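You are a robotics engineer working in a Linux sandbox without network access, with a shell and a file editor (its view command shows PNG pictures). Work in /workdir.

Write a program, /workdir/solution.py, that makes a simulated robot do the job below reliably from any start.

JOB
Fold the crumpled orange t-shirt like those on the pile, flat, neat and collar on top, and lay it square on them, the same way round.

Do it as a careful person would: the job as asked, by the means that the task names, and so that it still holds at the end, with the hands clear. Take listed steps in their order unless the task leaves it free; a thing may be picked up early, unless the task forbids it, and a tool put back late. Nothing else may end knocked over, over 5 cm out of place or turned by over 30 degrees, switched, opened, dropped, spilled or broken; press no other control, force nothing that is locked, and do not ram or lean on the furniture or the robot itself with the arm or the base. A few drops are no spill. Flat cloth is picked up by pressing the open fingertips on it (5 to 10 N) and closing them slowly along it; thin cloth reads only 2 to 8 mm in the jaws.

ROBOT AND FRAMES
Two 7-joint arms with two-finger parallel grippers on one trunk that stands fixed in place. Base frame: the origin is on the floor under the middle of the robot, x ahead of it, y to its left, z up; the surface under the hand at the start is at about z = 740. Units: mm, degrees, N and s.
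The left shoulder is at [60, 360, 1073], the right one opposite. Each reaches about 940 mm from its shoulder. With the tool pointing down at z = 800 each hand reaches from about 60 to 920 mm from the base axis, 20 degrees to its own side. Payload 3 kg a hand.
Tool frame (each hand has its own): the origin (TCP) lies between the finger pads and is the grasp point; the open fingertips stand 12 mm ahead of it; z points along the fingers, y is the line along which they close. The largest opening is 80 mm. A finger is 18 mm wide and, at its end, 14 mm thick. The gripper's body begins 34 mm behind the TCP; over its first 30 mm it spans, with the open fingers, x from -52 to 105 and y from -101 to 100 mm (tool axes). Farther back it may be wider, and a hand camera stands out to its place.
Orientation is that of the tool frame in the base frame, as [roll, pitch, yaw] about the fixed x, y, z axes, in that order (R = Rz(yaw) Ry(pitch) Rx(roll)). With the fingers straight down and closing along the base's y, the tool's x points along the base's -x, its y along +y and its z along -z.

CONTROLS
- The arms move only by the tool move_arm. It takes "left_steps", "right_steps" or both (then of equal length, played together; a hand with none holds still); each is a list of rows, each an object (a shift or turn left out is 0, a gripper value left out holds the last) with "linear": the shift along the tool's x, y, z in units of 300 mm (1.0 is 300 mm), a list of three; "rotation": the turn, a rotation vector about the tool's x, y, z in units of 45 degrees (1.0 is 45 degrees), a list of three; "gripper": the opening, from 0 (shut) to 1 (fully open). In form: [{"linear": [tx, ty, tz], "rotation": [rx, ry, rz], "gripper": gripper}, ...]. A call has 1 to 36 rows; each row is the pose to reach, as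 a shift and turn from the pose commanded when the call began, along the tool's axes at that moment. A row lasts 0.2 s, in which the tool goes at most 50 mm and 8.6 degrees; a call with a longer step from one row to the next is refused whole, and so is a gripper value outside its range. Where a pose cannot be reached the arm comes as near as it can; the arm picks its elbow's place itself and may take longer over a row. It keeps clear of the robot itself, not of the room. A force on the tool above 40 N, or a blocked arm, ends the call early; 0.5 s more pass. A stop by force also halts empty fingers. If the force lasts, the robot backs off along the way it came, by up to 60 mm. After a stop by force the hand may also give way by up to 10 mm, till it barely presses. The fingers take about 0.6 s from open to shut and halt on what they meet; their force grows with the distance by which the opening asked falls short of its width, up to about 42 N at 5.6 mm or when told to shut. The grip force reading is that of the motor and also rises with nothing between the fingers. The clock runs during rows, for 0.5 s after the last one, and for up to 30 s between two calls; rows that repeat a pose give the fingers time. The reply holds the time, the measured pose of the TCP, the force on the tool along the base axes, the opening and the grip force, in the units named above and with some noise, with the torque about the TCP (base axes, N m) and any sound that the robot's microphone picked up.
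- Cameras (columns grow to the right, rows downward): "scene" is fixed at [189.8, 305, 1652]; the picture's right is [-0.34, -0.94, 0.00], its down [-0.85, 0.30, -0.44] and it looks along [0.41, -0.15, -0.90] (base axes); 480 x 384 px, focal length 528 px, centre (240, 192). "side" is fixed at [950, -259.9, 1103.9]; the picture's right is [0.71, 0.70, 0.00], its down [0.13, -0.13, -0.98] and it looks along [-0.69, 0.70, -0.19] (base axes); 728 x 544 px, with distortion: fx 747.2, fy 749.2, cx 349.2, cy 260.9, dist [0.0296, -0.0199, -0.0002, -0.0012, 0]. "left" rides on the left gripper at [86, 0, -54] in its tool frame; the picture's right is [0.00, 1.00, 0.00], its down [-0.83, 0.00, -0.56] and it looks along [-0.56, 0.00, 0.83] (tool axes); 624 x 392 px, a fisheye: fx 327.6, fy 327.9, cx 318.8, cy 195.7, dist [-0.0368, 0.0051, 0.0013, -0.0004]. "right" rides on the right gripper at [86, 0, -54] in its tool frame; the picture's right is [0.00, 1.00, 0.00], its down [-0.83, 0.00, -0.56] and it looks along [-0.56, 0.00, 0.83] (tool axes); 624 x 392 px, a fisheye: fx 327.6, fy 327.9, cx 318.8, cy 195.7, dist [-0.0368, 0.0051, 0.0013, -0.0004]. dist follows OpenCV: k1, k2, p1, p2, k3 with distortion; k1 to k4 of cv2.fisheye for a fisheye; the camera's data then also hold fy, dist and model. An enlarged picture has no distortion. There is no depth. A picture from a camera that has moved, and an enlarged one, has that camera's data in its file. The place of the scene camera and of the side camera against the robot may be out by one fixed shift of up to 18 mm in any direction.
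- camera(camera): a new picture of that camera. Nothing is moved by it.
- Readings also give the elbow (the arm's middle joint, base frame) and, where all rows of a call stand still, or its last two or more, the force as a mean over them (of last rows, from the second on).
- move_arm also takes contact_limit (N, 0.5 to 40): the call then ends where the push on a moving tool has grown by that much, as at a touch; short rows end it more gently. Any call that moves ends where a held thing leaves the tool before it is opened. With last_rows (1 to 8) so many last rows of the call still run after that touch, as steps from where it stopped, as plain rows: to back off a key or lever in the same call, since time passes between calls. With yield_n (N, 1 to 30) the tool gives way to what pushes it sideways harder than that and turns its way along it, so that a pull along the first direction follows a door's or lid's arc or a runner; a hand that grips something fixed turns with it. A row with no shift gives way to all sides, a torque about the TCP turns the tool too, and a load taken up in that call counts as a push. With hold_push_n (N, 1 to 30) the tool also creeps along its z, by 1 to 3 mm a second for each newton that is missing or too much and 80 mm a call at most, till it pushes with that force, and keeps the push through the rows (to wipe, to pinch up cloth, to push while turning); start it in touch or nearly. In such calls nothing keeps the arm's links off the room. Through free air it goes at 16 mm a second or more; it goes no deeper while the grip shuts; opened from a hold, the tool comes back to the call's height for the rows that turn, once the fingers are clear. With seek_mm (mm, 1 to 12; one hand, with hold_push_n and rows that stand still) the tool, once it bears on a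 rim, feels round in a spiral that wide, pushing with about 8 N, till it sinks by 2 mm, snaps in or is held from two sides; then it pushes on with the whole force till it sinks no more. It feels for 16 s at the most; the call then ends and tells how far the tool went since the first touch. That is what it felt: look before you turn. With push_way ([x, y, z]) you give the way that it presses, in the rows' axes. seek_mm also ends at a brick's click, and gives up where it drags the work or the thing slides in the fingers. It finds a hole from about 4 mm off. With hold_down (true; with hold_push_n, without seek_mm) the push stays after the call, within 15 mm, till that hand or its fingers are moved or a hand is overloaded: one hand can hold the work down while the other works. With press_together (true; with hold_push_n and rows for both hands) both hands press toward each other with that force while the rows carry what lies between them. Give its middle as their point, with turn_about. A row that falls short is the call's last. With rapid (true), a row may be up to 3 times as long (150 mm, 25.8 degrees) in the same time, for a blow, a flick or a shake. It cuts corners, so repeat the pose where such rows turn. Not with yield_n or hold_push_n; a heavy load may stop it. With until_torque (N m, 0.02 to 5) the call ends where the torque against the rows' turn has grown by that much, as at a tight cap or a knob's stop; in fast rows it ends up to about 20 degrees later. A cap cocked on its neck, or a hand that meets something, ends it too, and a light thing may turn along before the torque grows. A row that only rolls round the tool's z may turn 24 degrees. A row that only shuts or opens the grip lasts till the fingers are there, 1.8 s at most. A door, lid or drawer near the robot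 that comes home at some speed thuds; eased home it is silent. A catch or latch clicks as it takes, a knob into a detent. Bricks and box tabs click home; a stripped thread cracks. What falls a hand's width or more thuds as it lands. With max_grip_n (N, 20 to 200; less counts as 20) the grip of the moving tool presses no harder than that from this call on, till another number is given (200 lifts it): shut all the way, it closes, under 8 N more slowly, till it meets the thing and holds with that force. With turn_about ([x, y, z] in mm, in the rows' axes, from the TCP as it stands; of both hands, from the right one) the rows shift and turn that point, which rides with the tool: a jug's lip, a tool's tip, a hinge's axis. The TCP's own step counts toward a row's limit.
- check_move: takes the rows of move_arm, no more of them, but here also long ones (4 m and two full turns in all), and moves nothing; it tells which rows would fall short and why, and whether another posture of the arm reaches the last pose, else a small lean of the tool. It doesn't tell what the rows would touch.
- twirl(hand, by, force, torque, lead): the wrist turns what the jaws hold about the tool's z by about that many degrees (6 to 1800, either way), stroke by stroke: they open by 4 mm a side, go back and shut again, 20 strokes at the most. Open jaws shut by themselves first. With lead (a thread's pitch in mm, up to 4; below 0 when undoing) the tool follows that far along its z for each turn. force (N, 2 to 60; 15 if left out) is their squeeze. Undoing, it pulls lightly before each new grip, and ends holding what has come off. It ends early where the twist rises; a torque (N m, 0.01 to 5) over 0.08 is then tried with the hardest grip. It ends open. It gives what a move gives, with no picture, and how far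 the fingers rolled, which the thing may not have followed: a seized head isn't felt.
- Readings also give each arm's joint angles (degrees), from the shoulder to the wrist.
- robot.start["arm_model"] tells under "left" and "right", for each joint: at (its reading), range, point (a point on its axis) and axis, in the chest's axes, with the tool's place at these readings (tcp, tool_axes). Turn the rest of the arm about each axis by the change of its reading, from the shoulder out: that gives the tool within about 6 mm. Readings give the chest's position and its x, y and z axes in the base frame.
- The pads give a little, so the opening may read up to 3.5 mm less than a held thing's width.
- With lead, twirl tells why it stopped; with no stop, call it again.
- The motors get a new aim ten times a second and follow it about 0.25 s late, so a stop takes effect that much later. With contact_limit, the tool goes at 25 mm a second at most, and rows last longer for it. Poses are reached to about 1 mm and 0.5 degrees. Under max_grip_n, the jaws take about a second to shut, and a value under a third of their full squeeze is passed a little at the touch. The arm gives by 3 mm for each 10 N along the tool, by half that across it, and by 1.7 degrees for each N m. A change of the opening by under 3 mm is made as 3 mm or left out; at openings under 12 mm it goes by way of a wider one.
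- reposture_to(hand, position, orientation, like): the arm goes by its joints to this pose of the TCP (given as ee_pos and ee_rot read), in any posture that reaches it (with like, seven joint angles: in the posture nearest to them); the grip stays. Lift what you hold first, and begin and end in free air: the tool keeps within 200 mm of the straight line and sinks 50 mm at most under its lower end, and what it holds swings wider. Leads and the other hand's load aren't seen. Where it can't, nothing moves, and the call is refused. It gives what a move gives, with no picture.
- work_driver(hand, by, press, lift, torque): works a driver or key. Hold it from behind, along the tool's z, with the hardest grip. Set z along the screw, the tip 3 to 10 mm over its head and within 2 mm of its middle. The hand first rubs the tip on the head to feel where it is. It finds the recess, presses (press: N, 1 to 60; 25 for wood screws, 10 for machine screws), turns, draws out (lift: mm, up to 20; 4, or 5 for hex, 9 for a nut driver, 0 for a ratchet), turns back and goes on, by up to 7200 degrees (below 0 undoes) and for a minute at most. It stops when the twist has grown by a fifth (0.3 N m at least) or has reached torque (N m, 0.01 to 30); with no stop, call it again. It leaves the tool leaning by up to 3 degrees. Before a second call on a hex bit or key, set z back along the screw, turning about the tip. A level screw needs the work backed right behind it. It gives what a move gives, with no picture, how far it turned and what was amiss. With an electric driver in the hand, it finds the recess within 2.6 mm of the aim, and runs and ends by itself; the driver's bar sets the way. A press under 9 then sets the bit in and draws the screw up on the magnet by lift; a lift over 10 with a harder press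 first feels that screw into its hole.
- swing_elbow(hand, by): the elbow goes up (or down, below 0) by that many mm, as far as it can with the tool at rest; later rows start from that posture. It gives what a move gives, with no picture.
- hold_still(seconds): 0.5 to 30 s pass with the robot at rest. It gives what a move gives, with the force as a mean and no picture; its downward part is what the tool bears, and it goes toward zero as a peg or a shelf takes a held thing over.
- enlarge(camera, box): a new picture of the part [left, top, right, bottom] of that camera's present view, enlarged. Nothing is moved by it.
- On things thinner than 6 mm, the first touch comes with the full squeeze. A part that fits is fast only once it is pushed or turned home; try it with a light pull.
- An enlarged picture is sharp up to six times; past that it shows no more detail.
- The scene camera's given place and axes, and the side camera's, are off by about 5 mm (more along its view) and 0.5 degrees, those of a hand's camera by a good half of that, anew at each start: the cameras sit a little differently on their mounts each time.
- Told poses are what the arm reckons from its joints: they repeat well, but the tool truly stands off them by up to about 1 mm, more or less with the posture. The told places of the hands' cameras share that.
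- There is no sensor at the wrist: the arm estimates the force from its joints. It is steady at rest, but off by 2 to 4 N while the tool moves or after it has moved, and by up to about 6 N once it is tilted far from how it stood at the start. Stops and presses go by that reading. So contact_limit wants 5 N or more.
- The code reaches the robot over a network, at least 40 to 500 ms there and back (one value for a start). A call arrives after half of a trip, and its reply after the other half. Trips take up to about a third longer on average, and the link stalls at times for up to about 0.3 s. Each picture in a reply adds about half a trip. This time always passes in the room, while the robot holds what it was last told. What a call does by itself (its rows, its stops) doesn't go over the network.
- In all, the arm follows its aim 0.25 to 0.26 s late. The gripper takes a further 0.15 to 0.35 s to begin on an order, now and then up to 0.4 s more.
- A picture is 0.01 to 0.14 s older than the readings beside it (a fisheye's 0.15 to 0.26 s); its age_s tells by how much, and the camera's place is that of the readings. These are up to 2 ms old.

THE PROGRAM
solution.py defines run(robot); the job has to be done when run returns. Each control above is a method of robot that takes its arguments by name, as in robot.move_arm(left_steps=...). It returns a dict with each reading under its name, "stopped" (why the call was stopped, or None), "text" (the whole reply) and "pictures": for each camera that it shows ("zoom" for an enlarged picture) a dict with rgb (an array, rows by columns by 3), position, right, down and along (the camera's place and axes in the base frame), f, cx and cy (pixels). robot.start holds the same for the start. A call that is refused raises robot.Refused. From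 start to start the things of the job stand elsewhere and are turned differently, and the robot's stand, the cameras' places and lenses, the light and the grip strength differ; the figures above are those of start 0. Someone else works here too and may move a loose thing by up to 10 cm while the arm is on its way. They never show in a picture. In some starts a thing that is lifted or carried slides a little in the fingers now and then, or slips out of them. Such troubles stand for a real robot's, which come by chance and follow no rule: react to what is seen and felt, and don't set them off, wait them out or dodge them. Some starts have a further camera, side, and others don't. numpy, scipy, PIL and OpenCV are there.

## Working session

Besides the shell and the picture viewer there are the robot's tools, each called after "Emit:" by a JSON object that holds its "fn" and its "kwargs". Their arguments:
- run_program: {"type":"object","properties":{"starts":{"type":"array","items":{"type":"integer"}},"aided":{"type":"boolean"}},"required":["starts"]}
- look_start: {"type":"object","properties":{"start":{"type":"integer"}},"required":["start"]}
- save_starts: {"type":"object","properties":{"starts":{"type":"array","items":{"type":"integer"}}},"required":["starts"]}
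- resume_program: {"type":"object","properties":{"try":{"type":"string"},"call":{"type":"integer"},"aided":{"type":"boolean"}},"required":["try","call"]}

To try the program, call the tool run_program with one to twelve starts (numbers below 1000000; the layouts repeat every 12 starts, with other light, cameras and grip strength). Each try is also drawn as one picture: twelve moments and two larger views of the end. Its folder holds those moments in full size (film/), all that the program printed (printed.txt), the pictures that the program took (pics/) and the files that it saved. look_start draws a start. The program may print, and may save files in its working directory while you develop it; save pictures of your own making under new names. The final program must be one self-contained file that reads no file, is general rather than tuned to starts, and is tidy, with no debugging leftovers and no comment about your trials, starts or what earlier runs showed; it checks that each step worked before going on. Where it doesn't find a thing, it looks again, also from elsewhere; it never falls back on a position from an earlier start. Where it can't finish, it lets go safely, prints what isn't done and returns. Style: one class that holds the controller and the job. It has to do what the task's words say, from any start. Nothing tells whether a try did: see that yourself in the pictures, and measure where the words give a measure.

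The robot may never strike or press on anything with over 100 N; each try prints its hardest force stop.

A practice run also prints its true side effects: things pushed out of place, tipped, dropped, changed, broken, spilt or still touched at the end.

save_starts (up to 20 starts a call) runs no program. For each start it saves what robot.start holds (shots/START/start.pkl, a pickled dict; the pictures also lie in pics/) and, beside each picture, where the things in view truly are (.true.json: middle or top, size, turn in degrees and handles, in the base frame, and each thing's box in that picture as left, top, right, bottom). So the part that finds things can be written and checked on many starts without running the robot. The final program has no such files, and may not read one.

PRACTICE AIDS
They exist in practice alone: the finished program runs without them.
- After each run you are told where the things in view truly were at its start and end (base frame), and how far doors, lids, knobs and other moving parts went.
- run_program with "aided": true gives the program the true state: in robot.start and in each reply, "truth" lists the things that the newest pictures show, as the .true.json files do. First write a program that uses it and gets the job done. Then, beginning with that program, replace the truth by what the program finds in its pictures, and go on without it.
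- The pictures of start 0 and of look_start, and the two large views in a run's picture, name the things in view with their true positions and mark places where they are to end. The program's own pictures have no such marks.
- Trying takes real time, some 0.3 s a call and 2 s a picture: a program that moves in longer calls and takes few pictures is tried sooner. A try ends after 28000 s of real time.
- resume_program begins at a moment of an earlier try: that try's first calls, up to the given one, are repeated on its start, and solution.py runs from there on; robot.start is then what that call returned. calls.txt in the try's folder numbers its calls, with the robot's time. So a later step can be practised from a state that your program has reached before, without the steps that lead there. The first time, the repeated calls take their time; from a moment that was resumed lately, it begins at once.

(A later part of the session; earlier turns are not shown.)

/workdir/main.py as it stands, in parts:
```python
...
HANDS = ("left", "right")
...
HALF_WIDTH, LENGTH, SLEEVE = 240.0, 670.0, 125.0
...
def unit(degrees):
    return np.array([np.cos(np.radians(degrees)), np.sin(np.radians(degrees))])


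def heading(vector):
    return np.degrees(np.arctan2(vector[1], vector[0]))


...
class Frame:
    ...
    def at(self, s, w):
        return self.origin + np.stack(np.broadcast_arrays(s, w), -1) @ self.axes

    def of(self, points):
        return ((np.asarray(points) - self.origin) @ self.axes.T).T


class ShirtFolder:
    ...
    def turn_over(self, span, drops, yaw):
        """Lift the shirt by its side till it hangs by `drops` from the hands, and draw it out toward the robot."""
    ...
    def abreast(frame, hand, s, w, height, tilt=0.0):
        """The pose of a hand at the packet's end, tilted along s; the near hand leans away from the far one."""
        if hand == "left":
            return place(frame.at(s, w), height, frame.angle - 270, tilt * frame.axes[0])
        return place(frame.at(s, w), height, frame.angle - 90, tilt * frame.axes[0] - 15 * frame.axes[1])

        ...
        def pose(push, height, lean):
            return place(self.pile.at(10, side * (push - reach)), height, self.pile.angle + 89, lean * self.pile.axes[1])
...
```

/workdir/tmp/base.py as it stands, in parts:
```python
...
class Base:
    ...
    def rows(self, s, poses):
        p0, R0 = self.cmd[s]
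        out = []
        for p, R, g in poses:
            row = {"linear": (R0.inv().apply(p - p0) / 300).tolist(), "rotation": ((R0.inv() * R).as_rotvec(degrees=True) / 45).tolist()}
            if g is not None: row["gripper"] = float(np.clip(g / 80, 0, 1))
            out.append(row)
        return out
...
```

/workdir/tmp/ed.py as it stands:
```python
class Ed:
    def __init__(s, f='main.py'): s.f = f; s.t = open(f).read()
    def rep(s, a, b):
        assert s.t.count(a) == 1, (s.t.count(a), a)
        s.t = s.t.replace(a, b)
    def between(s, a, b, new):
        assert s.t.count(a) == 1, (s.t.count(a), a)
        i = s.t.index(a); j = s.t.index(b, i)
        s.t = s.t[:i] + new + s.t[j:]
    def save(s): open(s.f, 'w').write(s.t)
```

```bash
cd /workdir && cat > tmp/e2.py <<'EOF'
import sys; sys.path.insert(0,'tmp')
from ed import Ed
e=Ed()
e.rep('''self.abreast(frame, "right", s - draw + 5, w, 8, -7), 0) is not None)
''','''self.abreast(frame, "right", s - draw - 8, w, 8, -7), 0) is not None)
        pile = frame.of(self.pile.at(0, self.pile_size[1] / 2))[0]
        draw = min(draw, s - pile - 380)
''')
e.rep('np.interp(frame.of(self.pile.at(0, self.pile_size[1] / 2))[0] - hem','np.interp(pile - hem')
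e.rep('''    def turn_over(self, span, drops, yaw):''','''    def turn_over(self, span, drops, yaw, skew=0.0):''')
e.rep('''        touch = self.work[0] + HALF_WIDTH + 15
''','')
e.rep('''            home = touch - drop - 5
''','''            touch = self.work[0] + HALF_WIDTH + 15 + (skew if hand == "left" else -skew)
            home = touch - drop - 5
''')
e.rep('{"left": -90, "right": 90})\n\n    @staticmethod\n    def arc','{"left": -90, "right": 90}, 11.0)\n\n    @staticmethod\n    def arc')
e.rep('''        hang, middle = np.mean''','''        askew = {hand: np.array([0, 0, 0, self.aim[hand][3] - self.abreast(frame, hand, 0, 0, 0)[3], 0, 0]) for hand in HANDS}
        hang, middle = np.mean''')
e.rep('[self.abreast(frame, hand, hang - 5, w, 50), self.abreast(frame, hand, 0.85 * hang, w, 0.4 * hang)]','[self.abreast(frame, hand, hang - 5, w, 50) + askew[hand], self.abreast(frame, hand, 0.85 * hang, w, 0.4 * hang)]')
e.rep('PILE_HEIGHT + up * hang)\n','PILE_HEIGHT + up * hang) - along * askew[hand]\n')
e.save()
EOF
python tmp/e2.py && cat main.py tmp/dev.py > solution.py && for s in 0 3; do python tmp/mock.py 019 $s | tail -9; done;  python tmp/mock.py 019 11 v | tail -62
```

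```text
aside 0
pile [482. -97.] 0.0 (352.0, 278.0)
packet [458.  95.] 90.1 356.0 289.7 0.6
corners [ 321. -116.] [334. 119.]
dip left -2.5
dip right -11.2
hands
hands
end
aside 200
pile [ 629. -149.] 0.0 (354.0, 278.0)
packet [560.  13.] 90.5 355.0 288.0 0.6
corners [ 327. -104.] [335. 115.]
dip left -2.5
dip right -4.4
hands
hands
end
   [ 585. -273.  834. -201.   12.   -5.] [ 359. -270.  834.    3.  -12.   -2.] [0, 0] 116
   [ 585. -273.  774. -201.   12.   -5.] [ 359. -270.  774.    3.   -9.   -1.] [0, 0] 117
   [ 585. -273.  752. -201.   12.   -5.] [ 359. -270.  752.    3.   -7.   -0.] [0, 0] 120
dip left -1.3
dip right -0.6
   [ 585. -273.  751. -201.   12.   -7.] [ 359. -270.  751.    3.   -7.   -2.] [0, 0] 121
   [ 592. -254.  751. -201.   12.   -7.] [ 358. -250.  751.    3.   -7.   -2.] [0, 0] 123
   [ 592. -254.  751. -201.   12.   -7.] [ 358. -250.  751.    3.   -7.   -2.] [0, 0] 124
draw 15 50.0 0.0
   [ 584. -256.  802. -201.    3.   -4.] [ 358. -253.  802.    3.   -6.  -11.] [0, 0] 126
   [ 566.  130.  957. -168.    0.    0.] [340. 133. 957.   3.  15.   1.] [0, 0] 130
corners [ 614. -120.] [641. 114.]
   [ 567.  296.  771. -153.    0.    0.] [332. 312. 771.   3.  15.   1.] [0, 0] 133
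   [ 567.  296.  771. -153.    0.    0.] [332. 312. 771.   3.  15.   1.] [0, 0] 134
   [ 564.  359.  851. -153.    0.    0.] [329. 374. 851.   3.  15.   1.] [0, 0] 136
   [ 564.  359.  971. -153.    0.    0.] [329. 374. 971.   3.  15.   1.] [0, 0] 138
   [ 387.  327. 1292.    0.  -15.    0.] [ 531. -645. 1002.   90.    0.    0.] [0, 0] 143
aside 360
   [ 387.  327. 1292.    0.  -15.    0.] [ 541. -837.  902.   89.    0.    0.] [0, 0] 145
   [ 387.  327. 1292.    0.  -15.    0.] [ 541. -832.  758.   89.    0.    0.] [0, 0] 147
   [ 387.  327. 1292.    0.  -15.    0.] [ 541. -447.  758.   89.    0.    0.] [0, 0] 153
   [ 387.  327. 1292.    0.  -15.    0.] [ 541. -497.  902.   89.    0.    0.] [0, 0] 156
   [ 387.  327. 1292.    0.  -15.    0.] [ 501. -285. 1292.    0.  -15.    0.] [0, 0] 159
pile [ 531. -285.] 0.0 (354.0, 278.0)
packet [456.  15.] 91.4 357.0 288.1 1.3
corners [ 319. -118.] [340. 116.]
   [ 566.  319.  848. -179.    0.   -4.] [332. 334. 848.   1.  15.  -4.] [0, 0] 165
   [ 566.  319.  788. -179.    0.   -4.] [332. 334. 788.   1.  15.  -4.] [0, 0] 166
   [ 566.  319.  752. -179.    0.   -4.] [332. 334. 752.   1.  15.  -4.] [0, 0] 170
dip left -2.5
dip right -4.4
   [ 566.  319.  751. -179.    0.   -2.] [332. 334. 751.   1.  15.  -2.] [0, 0] 171
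   [ 567.  295.  751. -179.    0.   -2.] [333. 310. 751.   1.  15.  -2.] [0, 0] 173
   [ 567.  295.  751. -179.    0.   -2.] [333. 310. 751.   1.  15.  -2.] [0, 0] 174
   [ 570.  259.  865. -179.    0.    0.] [332. 253. 865.   1.  15.   0.] [0, 0] 176
hands
   [ 298. -140. 1116.  -90.    0.    0.] [ 298. -379. 1116.   90.    0.   15.] [0, 0] 184
   [ 298. -164. 1114.  -90.    0.    0.] [ 298. -402. 1114.   90.    0.   15.] [0, 0] 185
   [ 581. -164.  812.  -90.    0.    0.] [ 581. -402.  812.   90.    0.   15.] [0, 0] 189
   [ 581. -164.  812.  -90.    0.    0.] [ 581. -402.  812.   90.    0.   15.] [0, 0] 190
   [ 643. -164.  892.  -90.    0.    0.] [ 643. -402.  892.   90.    0.   15.] [0, 0] 192
   [ 643. -164.  992.  -90.    0.    0.] [ 643. -402.  992.   90.    0.   15.] [0, 0] 194
   [ 450.  350. 1292.    0.  -15.    0.] [ 501. -285. 1292.    0.  -15.    0.] [0, 0] 197
   [ 577. -167.  887.  -90.    0.    0.] [ 577. -399.  887.   90.    0.   15.] [0, 0] 201
   [ 577. -167.  827.  -90.    0.    0.] [ 577. -399.  827.   90.    0.   15.] [0, 0] 202
   [ 577. -167.  791.  -90.    0.    0.] [ 577. -399.  791.   90.    0.   15.] [0, 0] 206
   [ 577. -167.  790.  -90.    0.    0.] [ 577. -399.  790.   90.    0.   15.] [0, 0] 207
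   [ 577. -167.  790.  -90.    0.    0.] [ 577. -399.  790.   90.    0.   15.] [0, 0] 208
   [ 577. -167.  790.  -90.    0.    0.] [ 577. -399.  790.   90.    0.   15.] [0, 0] 209
   [ 657. -165.  803.  -90.    0.   -0.] [ 657. -401.  803.   90.    0.   15.] [0, 0] 212
hands
   [ 657. -165.  803.  -90.    0.   -0.] [ 657. -401.  803.   90.    0.   15.] [0, 0] 213
   [ 683. -165.  883.  -90.    4.   -3.] [ 683. -401.  883.   90.    0.   15.] [0, 0] 215
   [ 683. -165.  983.  -90.    6.   -5.] [ 683. -401.  983.   90.    0.   15.] [0, 0] 216
   [ 450.  350. 1292.    0.  -15.    0.] [ 501. -285. 1292.    0.  -15.    0.] [0, 0] 220
   [ 450.  350. 1292.    0.  -15.    0.] [541. -97. 902.  89.  -0. -40.] [0, 0] 223
   [ 450.  350. 1292.    0.  -15.    0.] [ 541. -102.  761.   89.   -0.  -40.] [0, 0] 225
   [ 450.  350. 1292.    0.  -15.    0.] [ 541. -487.  761.   89.   -0.  -40.] [0, 0] 232
   [ 450.  350. 1292.    0.  -15.    0.] [ 541. -437.  902.   89.   -0.  -40.] [0, 0] 234
   [ 450.  350. 1292.    0.  -15.    0.] [ 541. -437. 1002.   89.   -0.  -40.] [0, 0] 236
   [ 450.  350. 1292.    0.  -15.    0.] [ 501. -645. 1292.    0.  -15.    0.] [0, 0] 239
end
```

```bash
cd /workdir && cat > tmp/e3.py <<'EOF'
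import sys; sys.path.insert(0,'tmp')
from ed import Ed
e=Ed()
e.rep('''        leans = pose[4:] + extra[:, None] * across
''','''        leans = np.linalg.norm(pose[4:]) * unit(heading(pose[4:]) + turn).T + extra[:, None] * across
''')
e.rep('''            rows[hand] += [0, 0, -dip * opening / 2, 0,''','''            rows[hand] += [0, 0, 0.3 * force * (gap < 1.2) - dip * opening / 2, 0,''')
e.save()
EOF
python tmp/e3.py && cat main.py tmp/dev.py > solution.py && for s in 0 ; do python tmp/mock.py 019 $s | tail -9; done
```

```text
aside 0
pile [482. -97.] 0.0 (352.0, 278.0)
packet [458.  95.] 90.1 356.0 289.7 0.6
corners [ 321. -116.] [334. 119.]
dip left -2.5
dip right -4.7
hands
hands
end
```

Emit:
{"fn": "run_program", "kwargs": {"starts": [0,1,2,3,4,5,6,7,8,9,10,11], "aided": true}}

```text
start 0: the program ran to its end; ended at 272 s after 109 calls; force stops 0; side effects: shirt is still touched; picture: runs/020_start0/film.png
truly, at the start (base frame, mm): orange t-shirt middle [465.0, 389.0, 768.0], its own corners (two of the hem, then the upper outer ends) [[378.0, 175.0, 745.0], [296.0, 610.0, 742.0], [575.0, 418.0, 745.0], [549.0, 347.0, 741.0]], the middle of its top edge [528.0, 412.0, 779.0], 27% lying open; folded orange t-shirt middle [480.0, -94.0, 769.0], turned -89.0 degrees; folded orange t-shirt middle [486.0, -102.0, 749.0], turned -91.0 degrees
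truly, at the end (base frame, mm): orange t-shirt middle [439.0, 210.0, 910.0], its own corners (two of the hem, then the upper outer ends) [[462.0, 237.0, 1068.0], [316.0, 158.0, 989.0], [473.0, 245.0, 986.0], [435.0, 179.0, 953.0]], the middle of its top edge [451.0, 279.0, 985.0], 9% lying open; folded orange t-shirt middle [480.0, -94.0, 769.0], turned -89.0 degrees; folded orange t-shirt middle [486.0, -102.0, 749.0], turned -91.0 degrees
Not done: an arm could not follow its way

start 1: the program ran to its end; ended at 312 s after 145 calls; force stops 3, the hardest at 40 N; side effects: shirt pile was pushed out of place; shirt is still touched; picture: runs/020_start1/film.png
truly, at the start (base frame, mm): orange t-shirt middle [540.0, -131.0, 768.0], its own corners (two of the hem, then the upper outer ends) [[470.0, -351.0, 745.0], [355.0, 77.0, 742.0], [649.0, -94.0, 745.0], [627.0, -167.0, 741.0]], the middle of its top edge [602.0, -103.0, 779.0], 27% lying open; folded orange t-shirt middle [530.0, -544.0, 769.0], turned -89.0 degrees; folded orange t-shirt middle [536.0, -552.0, 749.0], turned -91.0 degrees
truly, at the end (base frame, mm): orange t-shirt middle [495.0, -477.0, 793.0], its own corners (two of the hem, then the upper outer ends) [[608.0, -423.0, 795.0], [629.0, -529.0, 789.0], [533.0, -399.0, 799.0], [524.0, -452.0, 785.0]], the middle of its top edge [654.0, -541.0, 781.0], 28% lying open; folded orange t-shirt middle [539.0, -481.0, 749.0], turned -91.0 degrees; folded orange t-shirt middle [531.0, -492.0, 769.0], turned -90.0 degrees
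Not done: an arm could not follow its way

start 2: the program ran to its end; ended at 367 s after 157 calls; force stops 1, the hardest at 40 N; side effects: none; picture: runs/020_start2/film.png
truly, at the start (base frame, mm): orange t-shirt middle [577.0, 43.0, 768.0], its own corners (two of the hem, then the upper outer ends) [[457.0, -154.0, 745.0], [447.0, 289.0, 742.0], [691.0, 54.0, 745.0], [653.0, -12.0, 741.0]], the middle of its top edge [643.0, 56.0, 779.0], 27% lying open; folded orange t-shirt middle [530.0, -444.0, 769.0], turned -89.0 degrees; folded orange t-shirt middle [536.0, -452.0, 749.0], turned -91.0 degrees
truly, at the end (base frame, mm): orange t-shirt middle [490.0, -434.0, 795.0], its own corners (two of the hem, then the upper outer ends) [[558.0, -401.0, 785.0], [597.0, -446.0, 783.0], [553.0, -395.0, 800.0], [504.0, -452.0, 785.0]], the middle of its top edge [691.0, -444.0, 781.0], 30% lying open; folded orange t-shirt middle [535.0, -435.0, 769.0], turned -90.0 degrees; folded orange t-shirt middle [541.0, -425.0, 749.0], turned -91.0 degrees

start 3: the program ran to its end; ended at 299 s after 144 calls; force stops 0; side effects: shirt pile was pushed out of place; picture: runs/020_start3/film.png
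truly, at the start (base frame, mm): orange t-shirt middle [669.0, 113.0, 768.0], its own corners (two of the hem, then the upper outer ends) [[592.0, -105.0, 745.0], [490.0, 326.0, 742.0], [778.0, 147.0, 745.0], [755.0, 75.0, 741.0]], the middle of its top edge [730.0, 139.0, 779.0], 27% lying open; folded orange t-shirt middle [630.0, -344.0, 769.0], turned -89.0 degrees; folded orange t-shirt middle [636.0, -352.0, 749.0], turned -91.0 degrees
truly, at the end (base frame, mm): orange t-shirt middle [547.0, -168.0, 789.0], its own corners (two of the hem, then the upper outer ends) [[712.0, -112.0, 789.0], [692.0, -232.0, 794.0], [587.0, -113.0, 794.0], [501.0, -186.0, 784.0]], the middle of its top edge [702.0, -144.0, 786.0], 26% lying open; folded orange t-shirt middle [632.0, -167.0, 769.0], turned -88.0 degrees; folded orange t-shirt middle [637.0, -170.0, 749.0], turned -90.0 degrees
Not done: a hand could not catch the cloth

start 4: the program ran to its end; ended at 294 s after 141 calls; force stops 2, the hardest at 40 N; side effects: none; picture: runs/020_start4/film.png
truly, at the start (base frame, mm): orange t-shirt middle [631.0, 66.0, 768.0], its own corners (two of the hem, then the upper outer ends) [[534.0, -143.0, 745.0], [473.0, 295.0, 742.0], [742.0, 90.0, 745.0], [713.0, 20.0, 741.0]], the middle of its top edge [694.0, 87.0, 779.0], 27% lying open; folded orange t-shirt middle [630.0, -394.0, 769.0], turned -89.0 degrees; folded orange t-shirt middle [636.0, -402.0, 749.0], turned -91.0 degrees
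truly, at the end (base frame, mm): orange t-shirt middle [587.0, -390.0, 792.0], its own corners (two of the hem, then the upper outer ends) [[691.0, -313.0, 792.0], [710.0, -455.0, 788.0], [638.0, -348.0, 811.0], [582.0, -402.0, 784.0]], the middle of its top edge [767.0, -392.0, 781.0], 29% lying open; folded orange t-shirt middle [632.0, -384.0, 769.0], turned -90.0 degrees; folded orange t-shirt middle [639.0, -371.0, 749.0], turned -91.0 degrees

start 5: the program ran to its end; ended at 296 s after 145 calls; force stops 3, the hardest at 40 N; side effects: shirt pile was pushed out of place; picture: runs/020_start5/film.png
truly, at the start (base frame, mm): orange t-shirt middle [676.0, -54.0, 768.0], its own corners (two of the hem, then the upper outer ends) [[558.0, -252.0, 745.0], [540.0, 191.0, 742.0], [790.0, -42.0, 745.0], [753.0, -109.0, 741.0]], the middle of its top edge [741.0, -41.0, 780.0], 27% lying open; folded orange t-shirt middle [630.0, -494.0, 769.0], turned -89.0 degrees; folded orange t-shirt middle [636.0, -502.0, 749.0], turned -91.0 degrees
truly, at the end (base frame, mm): orange t-shirt middle [584.0, -500.0, 799.0], its own corners (two of the hem, then the upper outer ends) [[777.0, -395.0, 784.0], [689.0, -529.0, 799.0], [565.0, -566.0, 821.0], [626.0, -519.0, 822.0]], the middle of its top edge [673.0, -611.0, 772.0], 25% lying open; folded orange t-shirt middle [648.0, -431.0, 749.0], turned -91.0 degrees; folded orange t-shirt middle [643.0, -444.0, 769.0], turned -91.0 degrees
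Not done: an arm could not follow its way

start 6: the program ran to its end; ended at 290 s after 137 calls; force stops 3, the hardest at 40 N; side effects: shirt pile was pushed out of place; picture: runs/020_start6/film.png
truly, at the start (base frame, mm): orange t-shirt middle [645.0, -80.0, 768.0], its own corners (two of the hem, then the upper outer ends) [[530.0, -280.0, 745.0], [509.0, 162.0, 742.0], [759.0, -66.0, 745.0], [723.0, -133.0, 741.0]], the middle of its top edge [711.0, -66.0, 779.0], 26% lying open; folded orange t-shirt middle [630.0, -494.0, 769.0], turned -89.0 degrees; folded orange t-shirt middle [636.0, -502.0, 749.0], turned -91.0 degrees
truly, at the end (base frame, mm): orange t-shirt middle [591.0, -463.0, 791.0], its own corners (two of the hem, then the upper outer ends) [[726.0, -384.0, 797.0], [721.0, -507.0, 790.0], [592.0, -477.0, 784.0], [523.0, -484.0, 784.0]], the middle of its top edge [767.0, -407.0, 781.0], 28% lying open; folded orange t-shirt middle [647.0, -420.0, 749.0], turned -90.0 degrees; folded orange t-shirt middle [643.0, -436.0, 769.0], turned -90.0 degrees
Not done: an arm could not follow its way

start 7: the program ran to its end; ended at 353 s after 146 calls; force stops 0; side effects: none; picture: runs/020_start7/film.png
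truly, at the start (base frame, mm): orange t-shirt middle [528.0, 51.0, 768.0], its own corners (two of the hem, then the upper outer ends) [[512.0, -179.0, 745.0], [301.0, 210.0, 742.0], [625.0, 113.0, 745.0], [621.0, 37.0, 741.0]], the middle of its top edge [581.0, 93.0, 779.0], 27% lying open; folded orange t-shirt middle [480.0, -394.0, 769.0], turned -89.0 degrees; folded orange t-shirt middle [486.0, -402.0, 749.0], turned -91.0 degrees
truly, at the end (base frame, mm): orange t-shirt middle [444.0, -379.0, 792.0], its own corners (two of the hem, then the upper outer ends) [[576.0, -300.0, 783.0], [551.0, -431.0, 794.0], [484.0, -336.0, 794.0], [449.0, -409.0, 784.0]], the middle of its top edge [594.0, -367.0, 781.0], 27% lying open; folded orange t-shirt middle [479.0, -383.0, 769.0], turned -90.0 degrees; folded orange t-shirt middle [486.0, -382.0, 749.0], turned -91.0 degrees

start 8: the program ran to its end; ended at 343 s after 142 calls; force stops 0; side effects: none; picture: runs/020_start8/film.png
truly, at the start (base frame, mm): orange t-shirt middle [671.0, 204.0, 768.0], its own corners (two of the hem, then the upper outer ends) [[588.0, -11.0, 745.0], [500.0, 423.0, 742.0], [782.0, 234.0, 745.0], [756.0, 163.0, 741.0]], the middle of its top edge [734.0, 228.0, 779.0], 26% lying open; folded orange t-shirt middle [630.0, -244.0, 769.0], turned -89.0 degrees; folded orange t-shirt middle [636.0, -252.0, 749.0], turned -91.0 degrees
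truly, at the end (base frame, mm): orange t-shirt middle [479.0, -205.0, 669.0], its own corners (two of the hem, then the upper outer ends) [[749.0, -171.0, 802.0], [709.0, -265.0, 793.0], [403.0, -228.0, 507.0], [371.0, -133.0, 534.0]], the middle of its top edge [432.0, -191.0, 417.0], 31% lying open; folded orange t-shirt middle [621.0, -231.0, 769.0], turned -92.0 degrees; folded orange t-shirt middle [629.0, -232.0, 749.0], turned -93.0 degrees

start 9: the program ran to its end; ended at 311 s after 144 calls; force stops 0; side effects: none; picture: runs/020_start9/film.png
truly, at the start (base frame, mm): orange t-shirt middle [533.0, 46.0, 768.0], its own corners (two of the hem, then the upper outer ends) [[505.0, -183.0, 745.0], [314.0, 216.0, 742.0], [633.0, 102.0, 745.0], [626.0, 27.0, 741.0]], the middle of its top edge [588.0, 85.0, 779.0], 27% lying open; folded orange t-shirt middle [480.0, -394.0, 769.0], turned -89.0 degrees; folded orange t-shirt middle [486.0, -402.0, 749.0], turned -91.0 degrees
truly, at the end (base frame, mm): orange t-shirt middle [427.0, -382.0, 792.0], its own corners (two of the hem, then the upper outer ends) [[549.0, -334.0, 788.0], [519.0, -480.0, 795.0], [495.0, -354.0, 794.0], [416.0, -391.0, 786.0]], the middle of its top edge [613.0, -378.0, 781.0], 30% lying open; folded orange t-shirt middle [474.0, -392.0, 769.0], turned -90.0 degrees; folded orange t-shirt middle [482.0, -391.0, 749.0], turned -92.0 degrees

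start 10: the program ran to its end; ended at 162 s after 76 calls; force stops 0; side effects: shirt is still touched; picture: runs/020_start10/film.png
truly, at the start (base frame, mm): orange t-shirt middle [478.0, 388.0, 768.0], its own corners (two of the hem, then the upper outer ends) [[401.0, 171.0, 745.0], [300.0, 601.0, 742.0], [587.0, 422.0, 745.0], [563.0, 350.0, 741.0]], the middle of its top edge [539.0, 414.0, 779.0], 26% lying open; folded orange t-shirt middle [480.0, -94.0, 769.0], turned -89.0 degrees; folded orange t-shirt middle [486.0, -102.0, 749.0], turned -91.0 degrees
truly, at the end (base frame, mm): orange t-shirt middle [413.0, 273.0, 756.0], its own corners (two of the hem, then the upper outer ends) [[492.0, 357.0, 788.0], [366.0, 403.0, 758.0], [466.0, 339.0, 745.0], [439.0, 286.0, 762.0]], the middle of its top edge [443.0, 440.0, 742.0], 27% lying open
Not done: an arm could not follow its way

start 11: the program ran to its end; ended at 297 s after 147 calls; force stops 0; side effects: shirt pile was pushed out of place; shirt is still touched; picture: runs/020_start11/film.png
truly, at the start (base frame, mm): orange t-shirt middle [540.0, -172.0, 768.0], its own corners (two of the hem, then the upper outer ends) [[439.0, -379.0, 745.0], [388.0, 61.0, 742.0], [653.0, -150.0, 745.0], [621.0, -219.0, 741.0]], the middle of its top edge [605.0, -153.0, 779.0], 26% lying open; folded orange t-shirt middle [530.0, -644.0, 769.0], turned -89.0 degrees; folded orange t-shirt middle [536.0, -652.0, 749.0], turned -91.0 degrees
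truly, at the end (base frame, mm): orange t-shirt middle [457.0, -301.0, 790.0], its own corners (two of the hem, then the upper outer ends) [[627.0, -238.0, 796.0], [625.0, -348.0, 797.0], [449.0, -256.0, 790.0], [484.0, -309.0, 784.0]], the middle of its top edge [590.0, -310.0, 793.0], 26% lying open; folded orange t-shirt middle [535.0, -300.0, 769.0], turned -88.0 degrees; folded orange t-shirt middle [542.0, -303.0, 749.0], turned -91.0 degrees
Not done: a hand could not catch the cloth
```

```bash
cd /workdir && python tmp/grid.py 020 1,2,3,4,5,6 7,8,9,10 1.25 250 250 && cp tmp/c.png tmp/c1.png && python tmp/grid.py 020 7,8,9,11,0,10 7,8,9,10 1.25 250 250
```

```text
(no output)
```

View /workdir/tmp/c1.png

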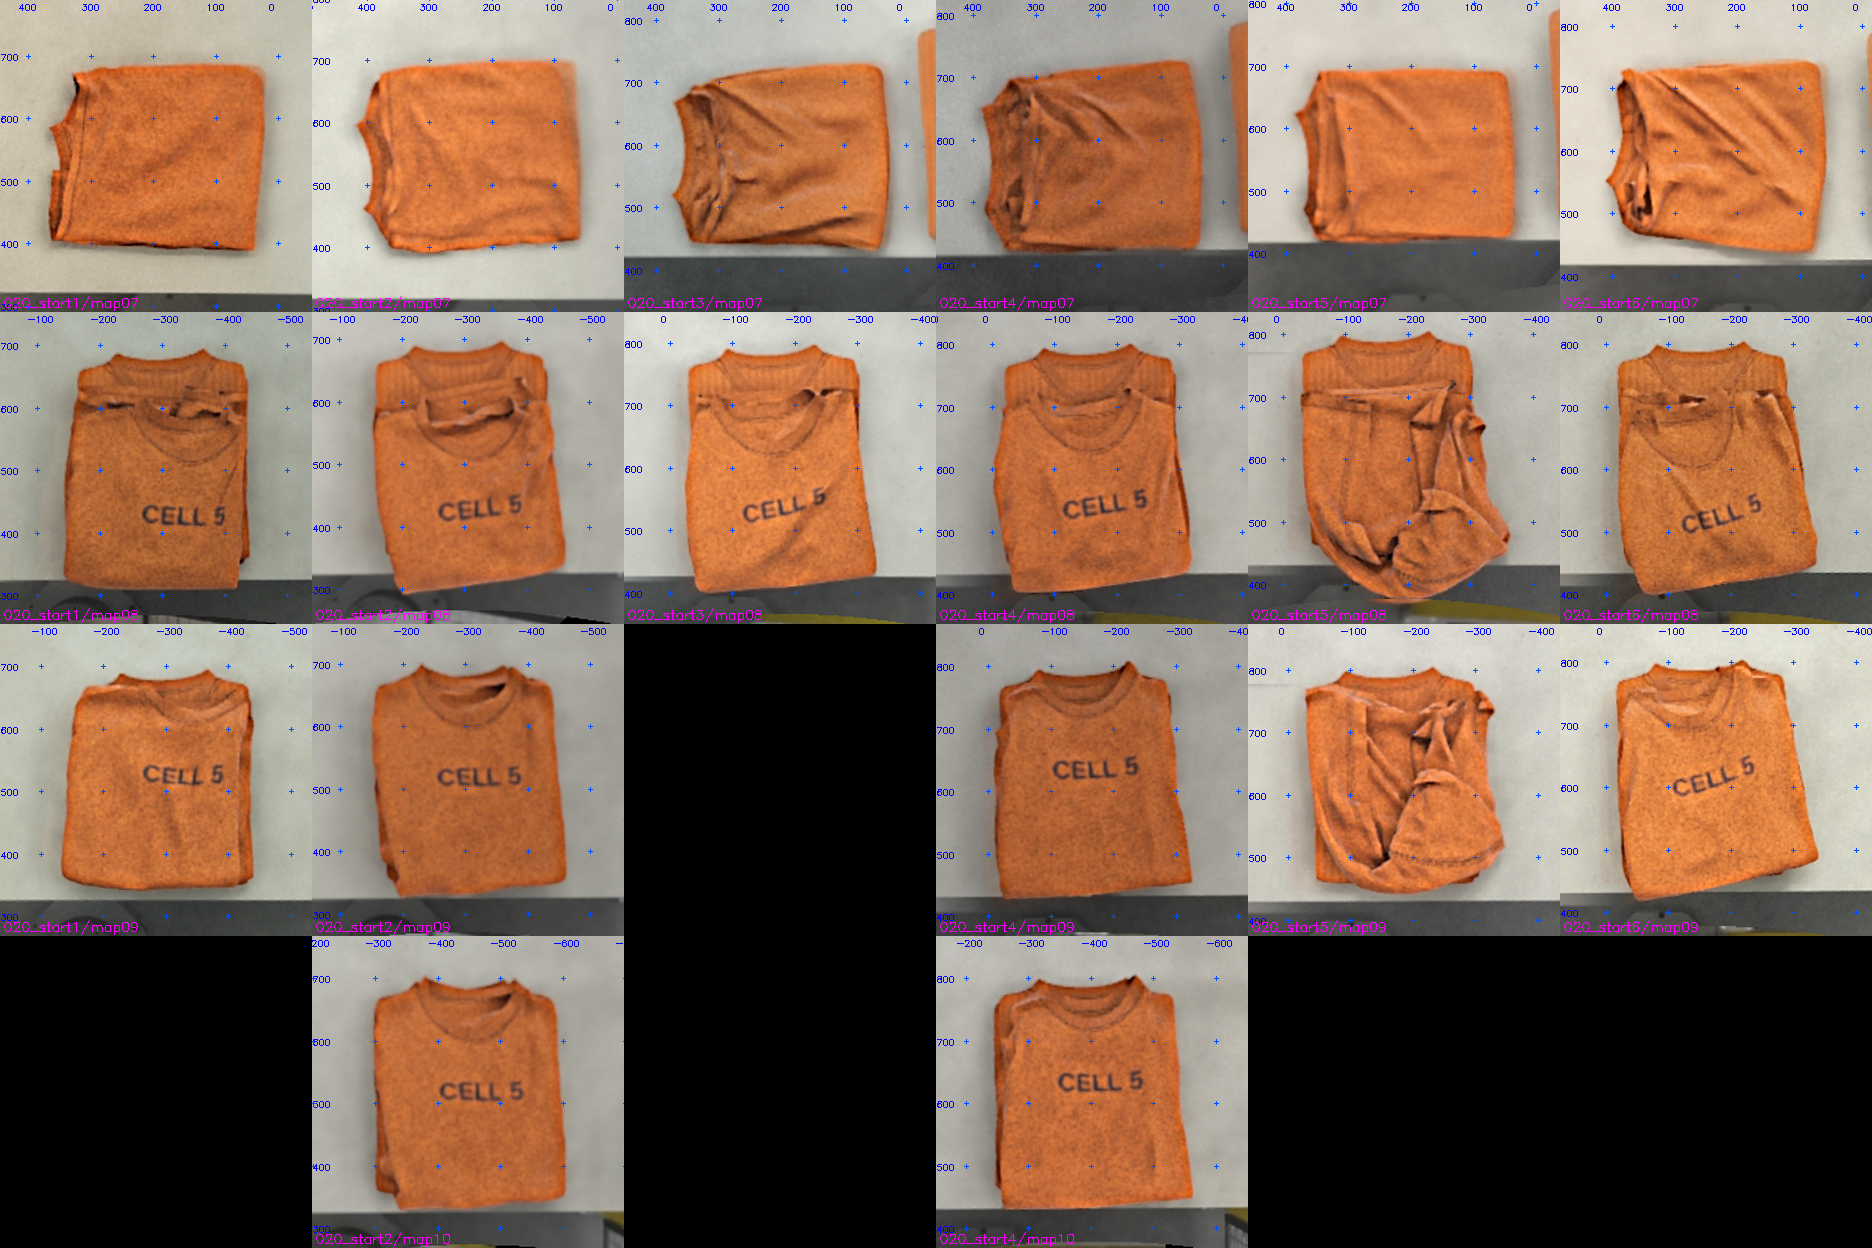

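View /workdir/tmp/c.png

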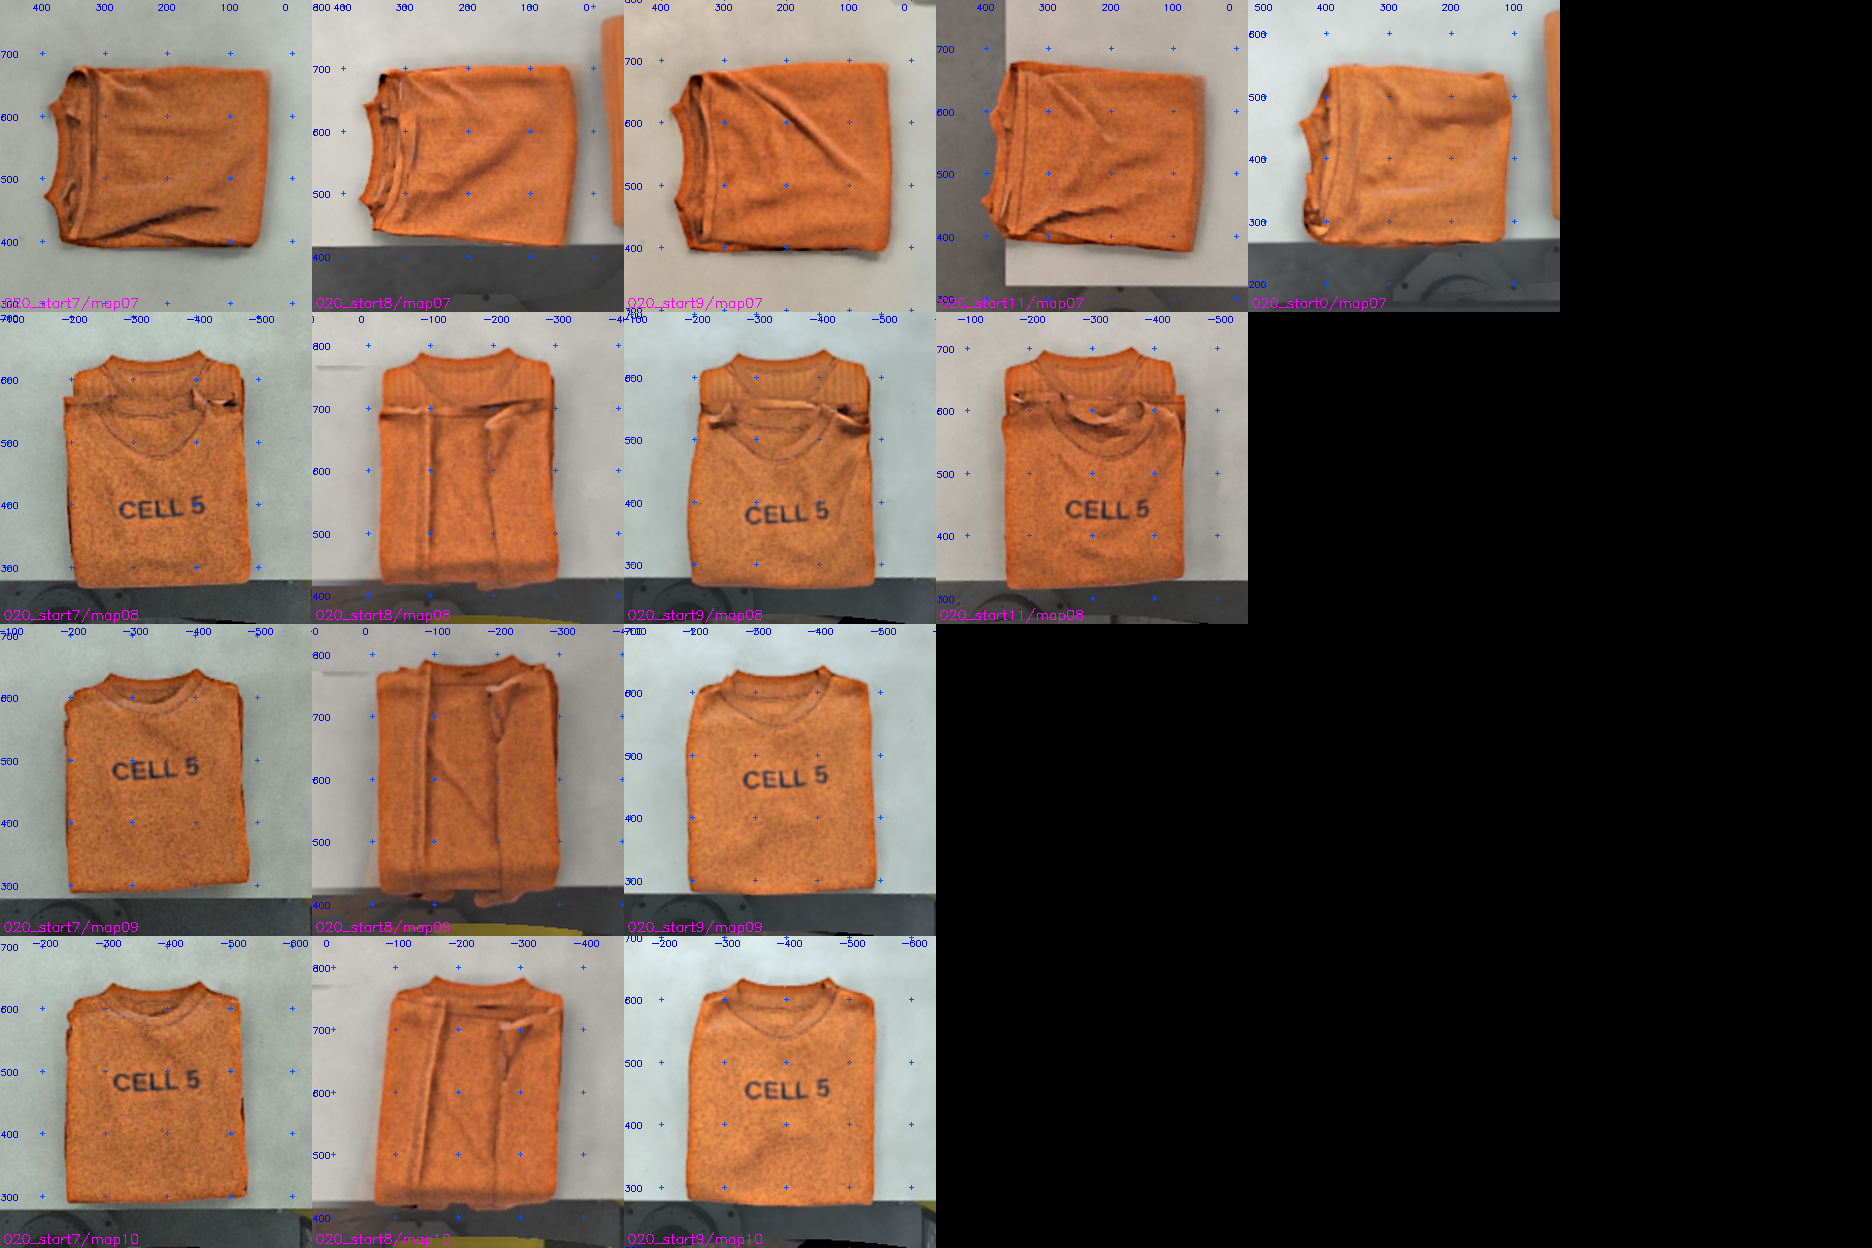

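```bash
cd /workdir && python tmp/grid.py 020 0,1,2,3,4,5 3,4,5 0.8 390 330 && cp tmp/c.png tmp/c1.png && python tmp/grid.py 020 6,7,8,9,10,11 3,4,5 0.8 390 330 && python -c "
import cv2,numpy as np
cv2.imwrite('tmp/c.png',np.vstack([cv2.imread('tmp/c1.png'),cv2.imread('tmp/c.png')]))"
```

```text
(no output)
```

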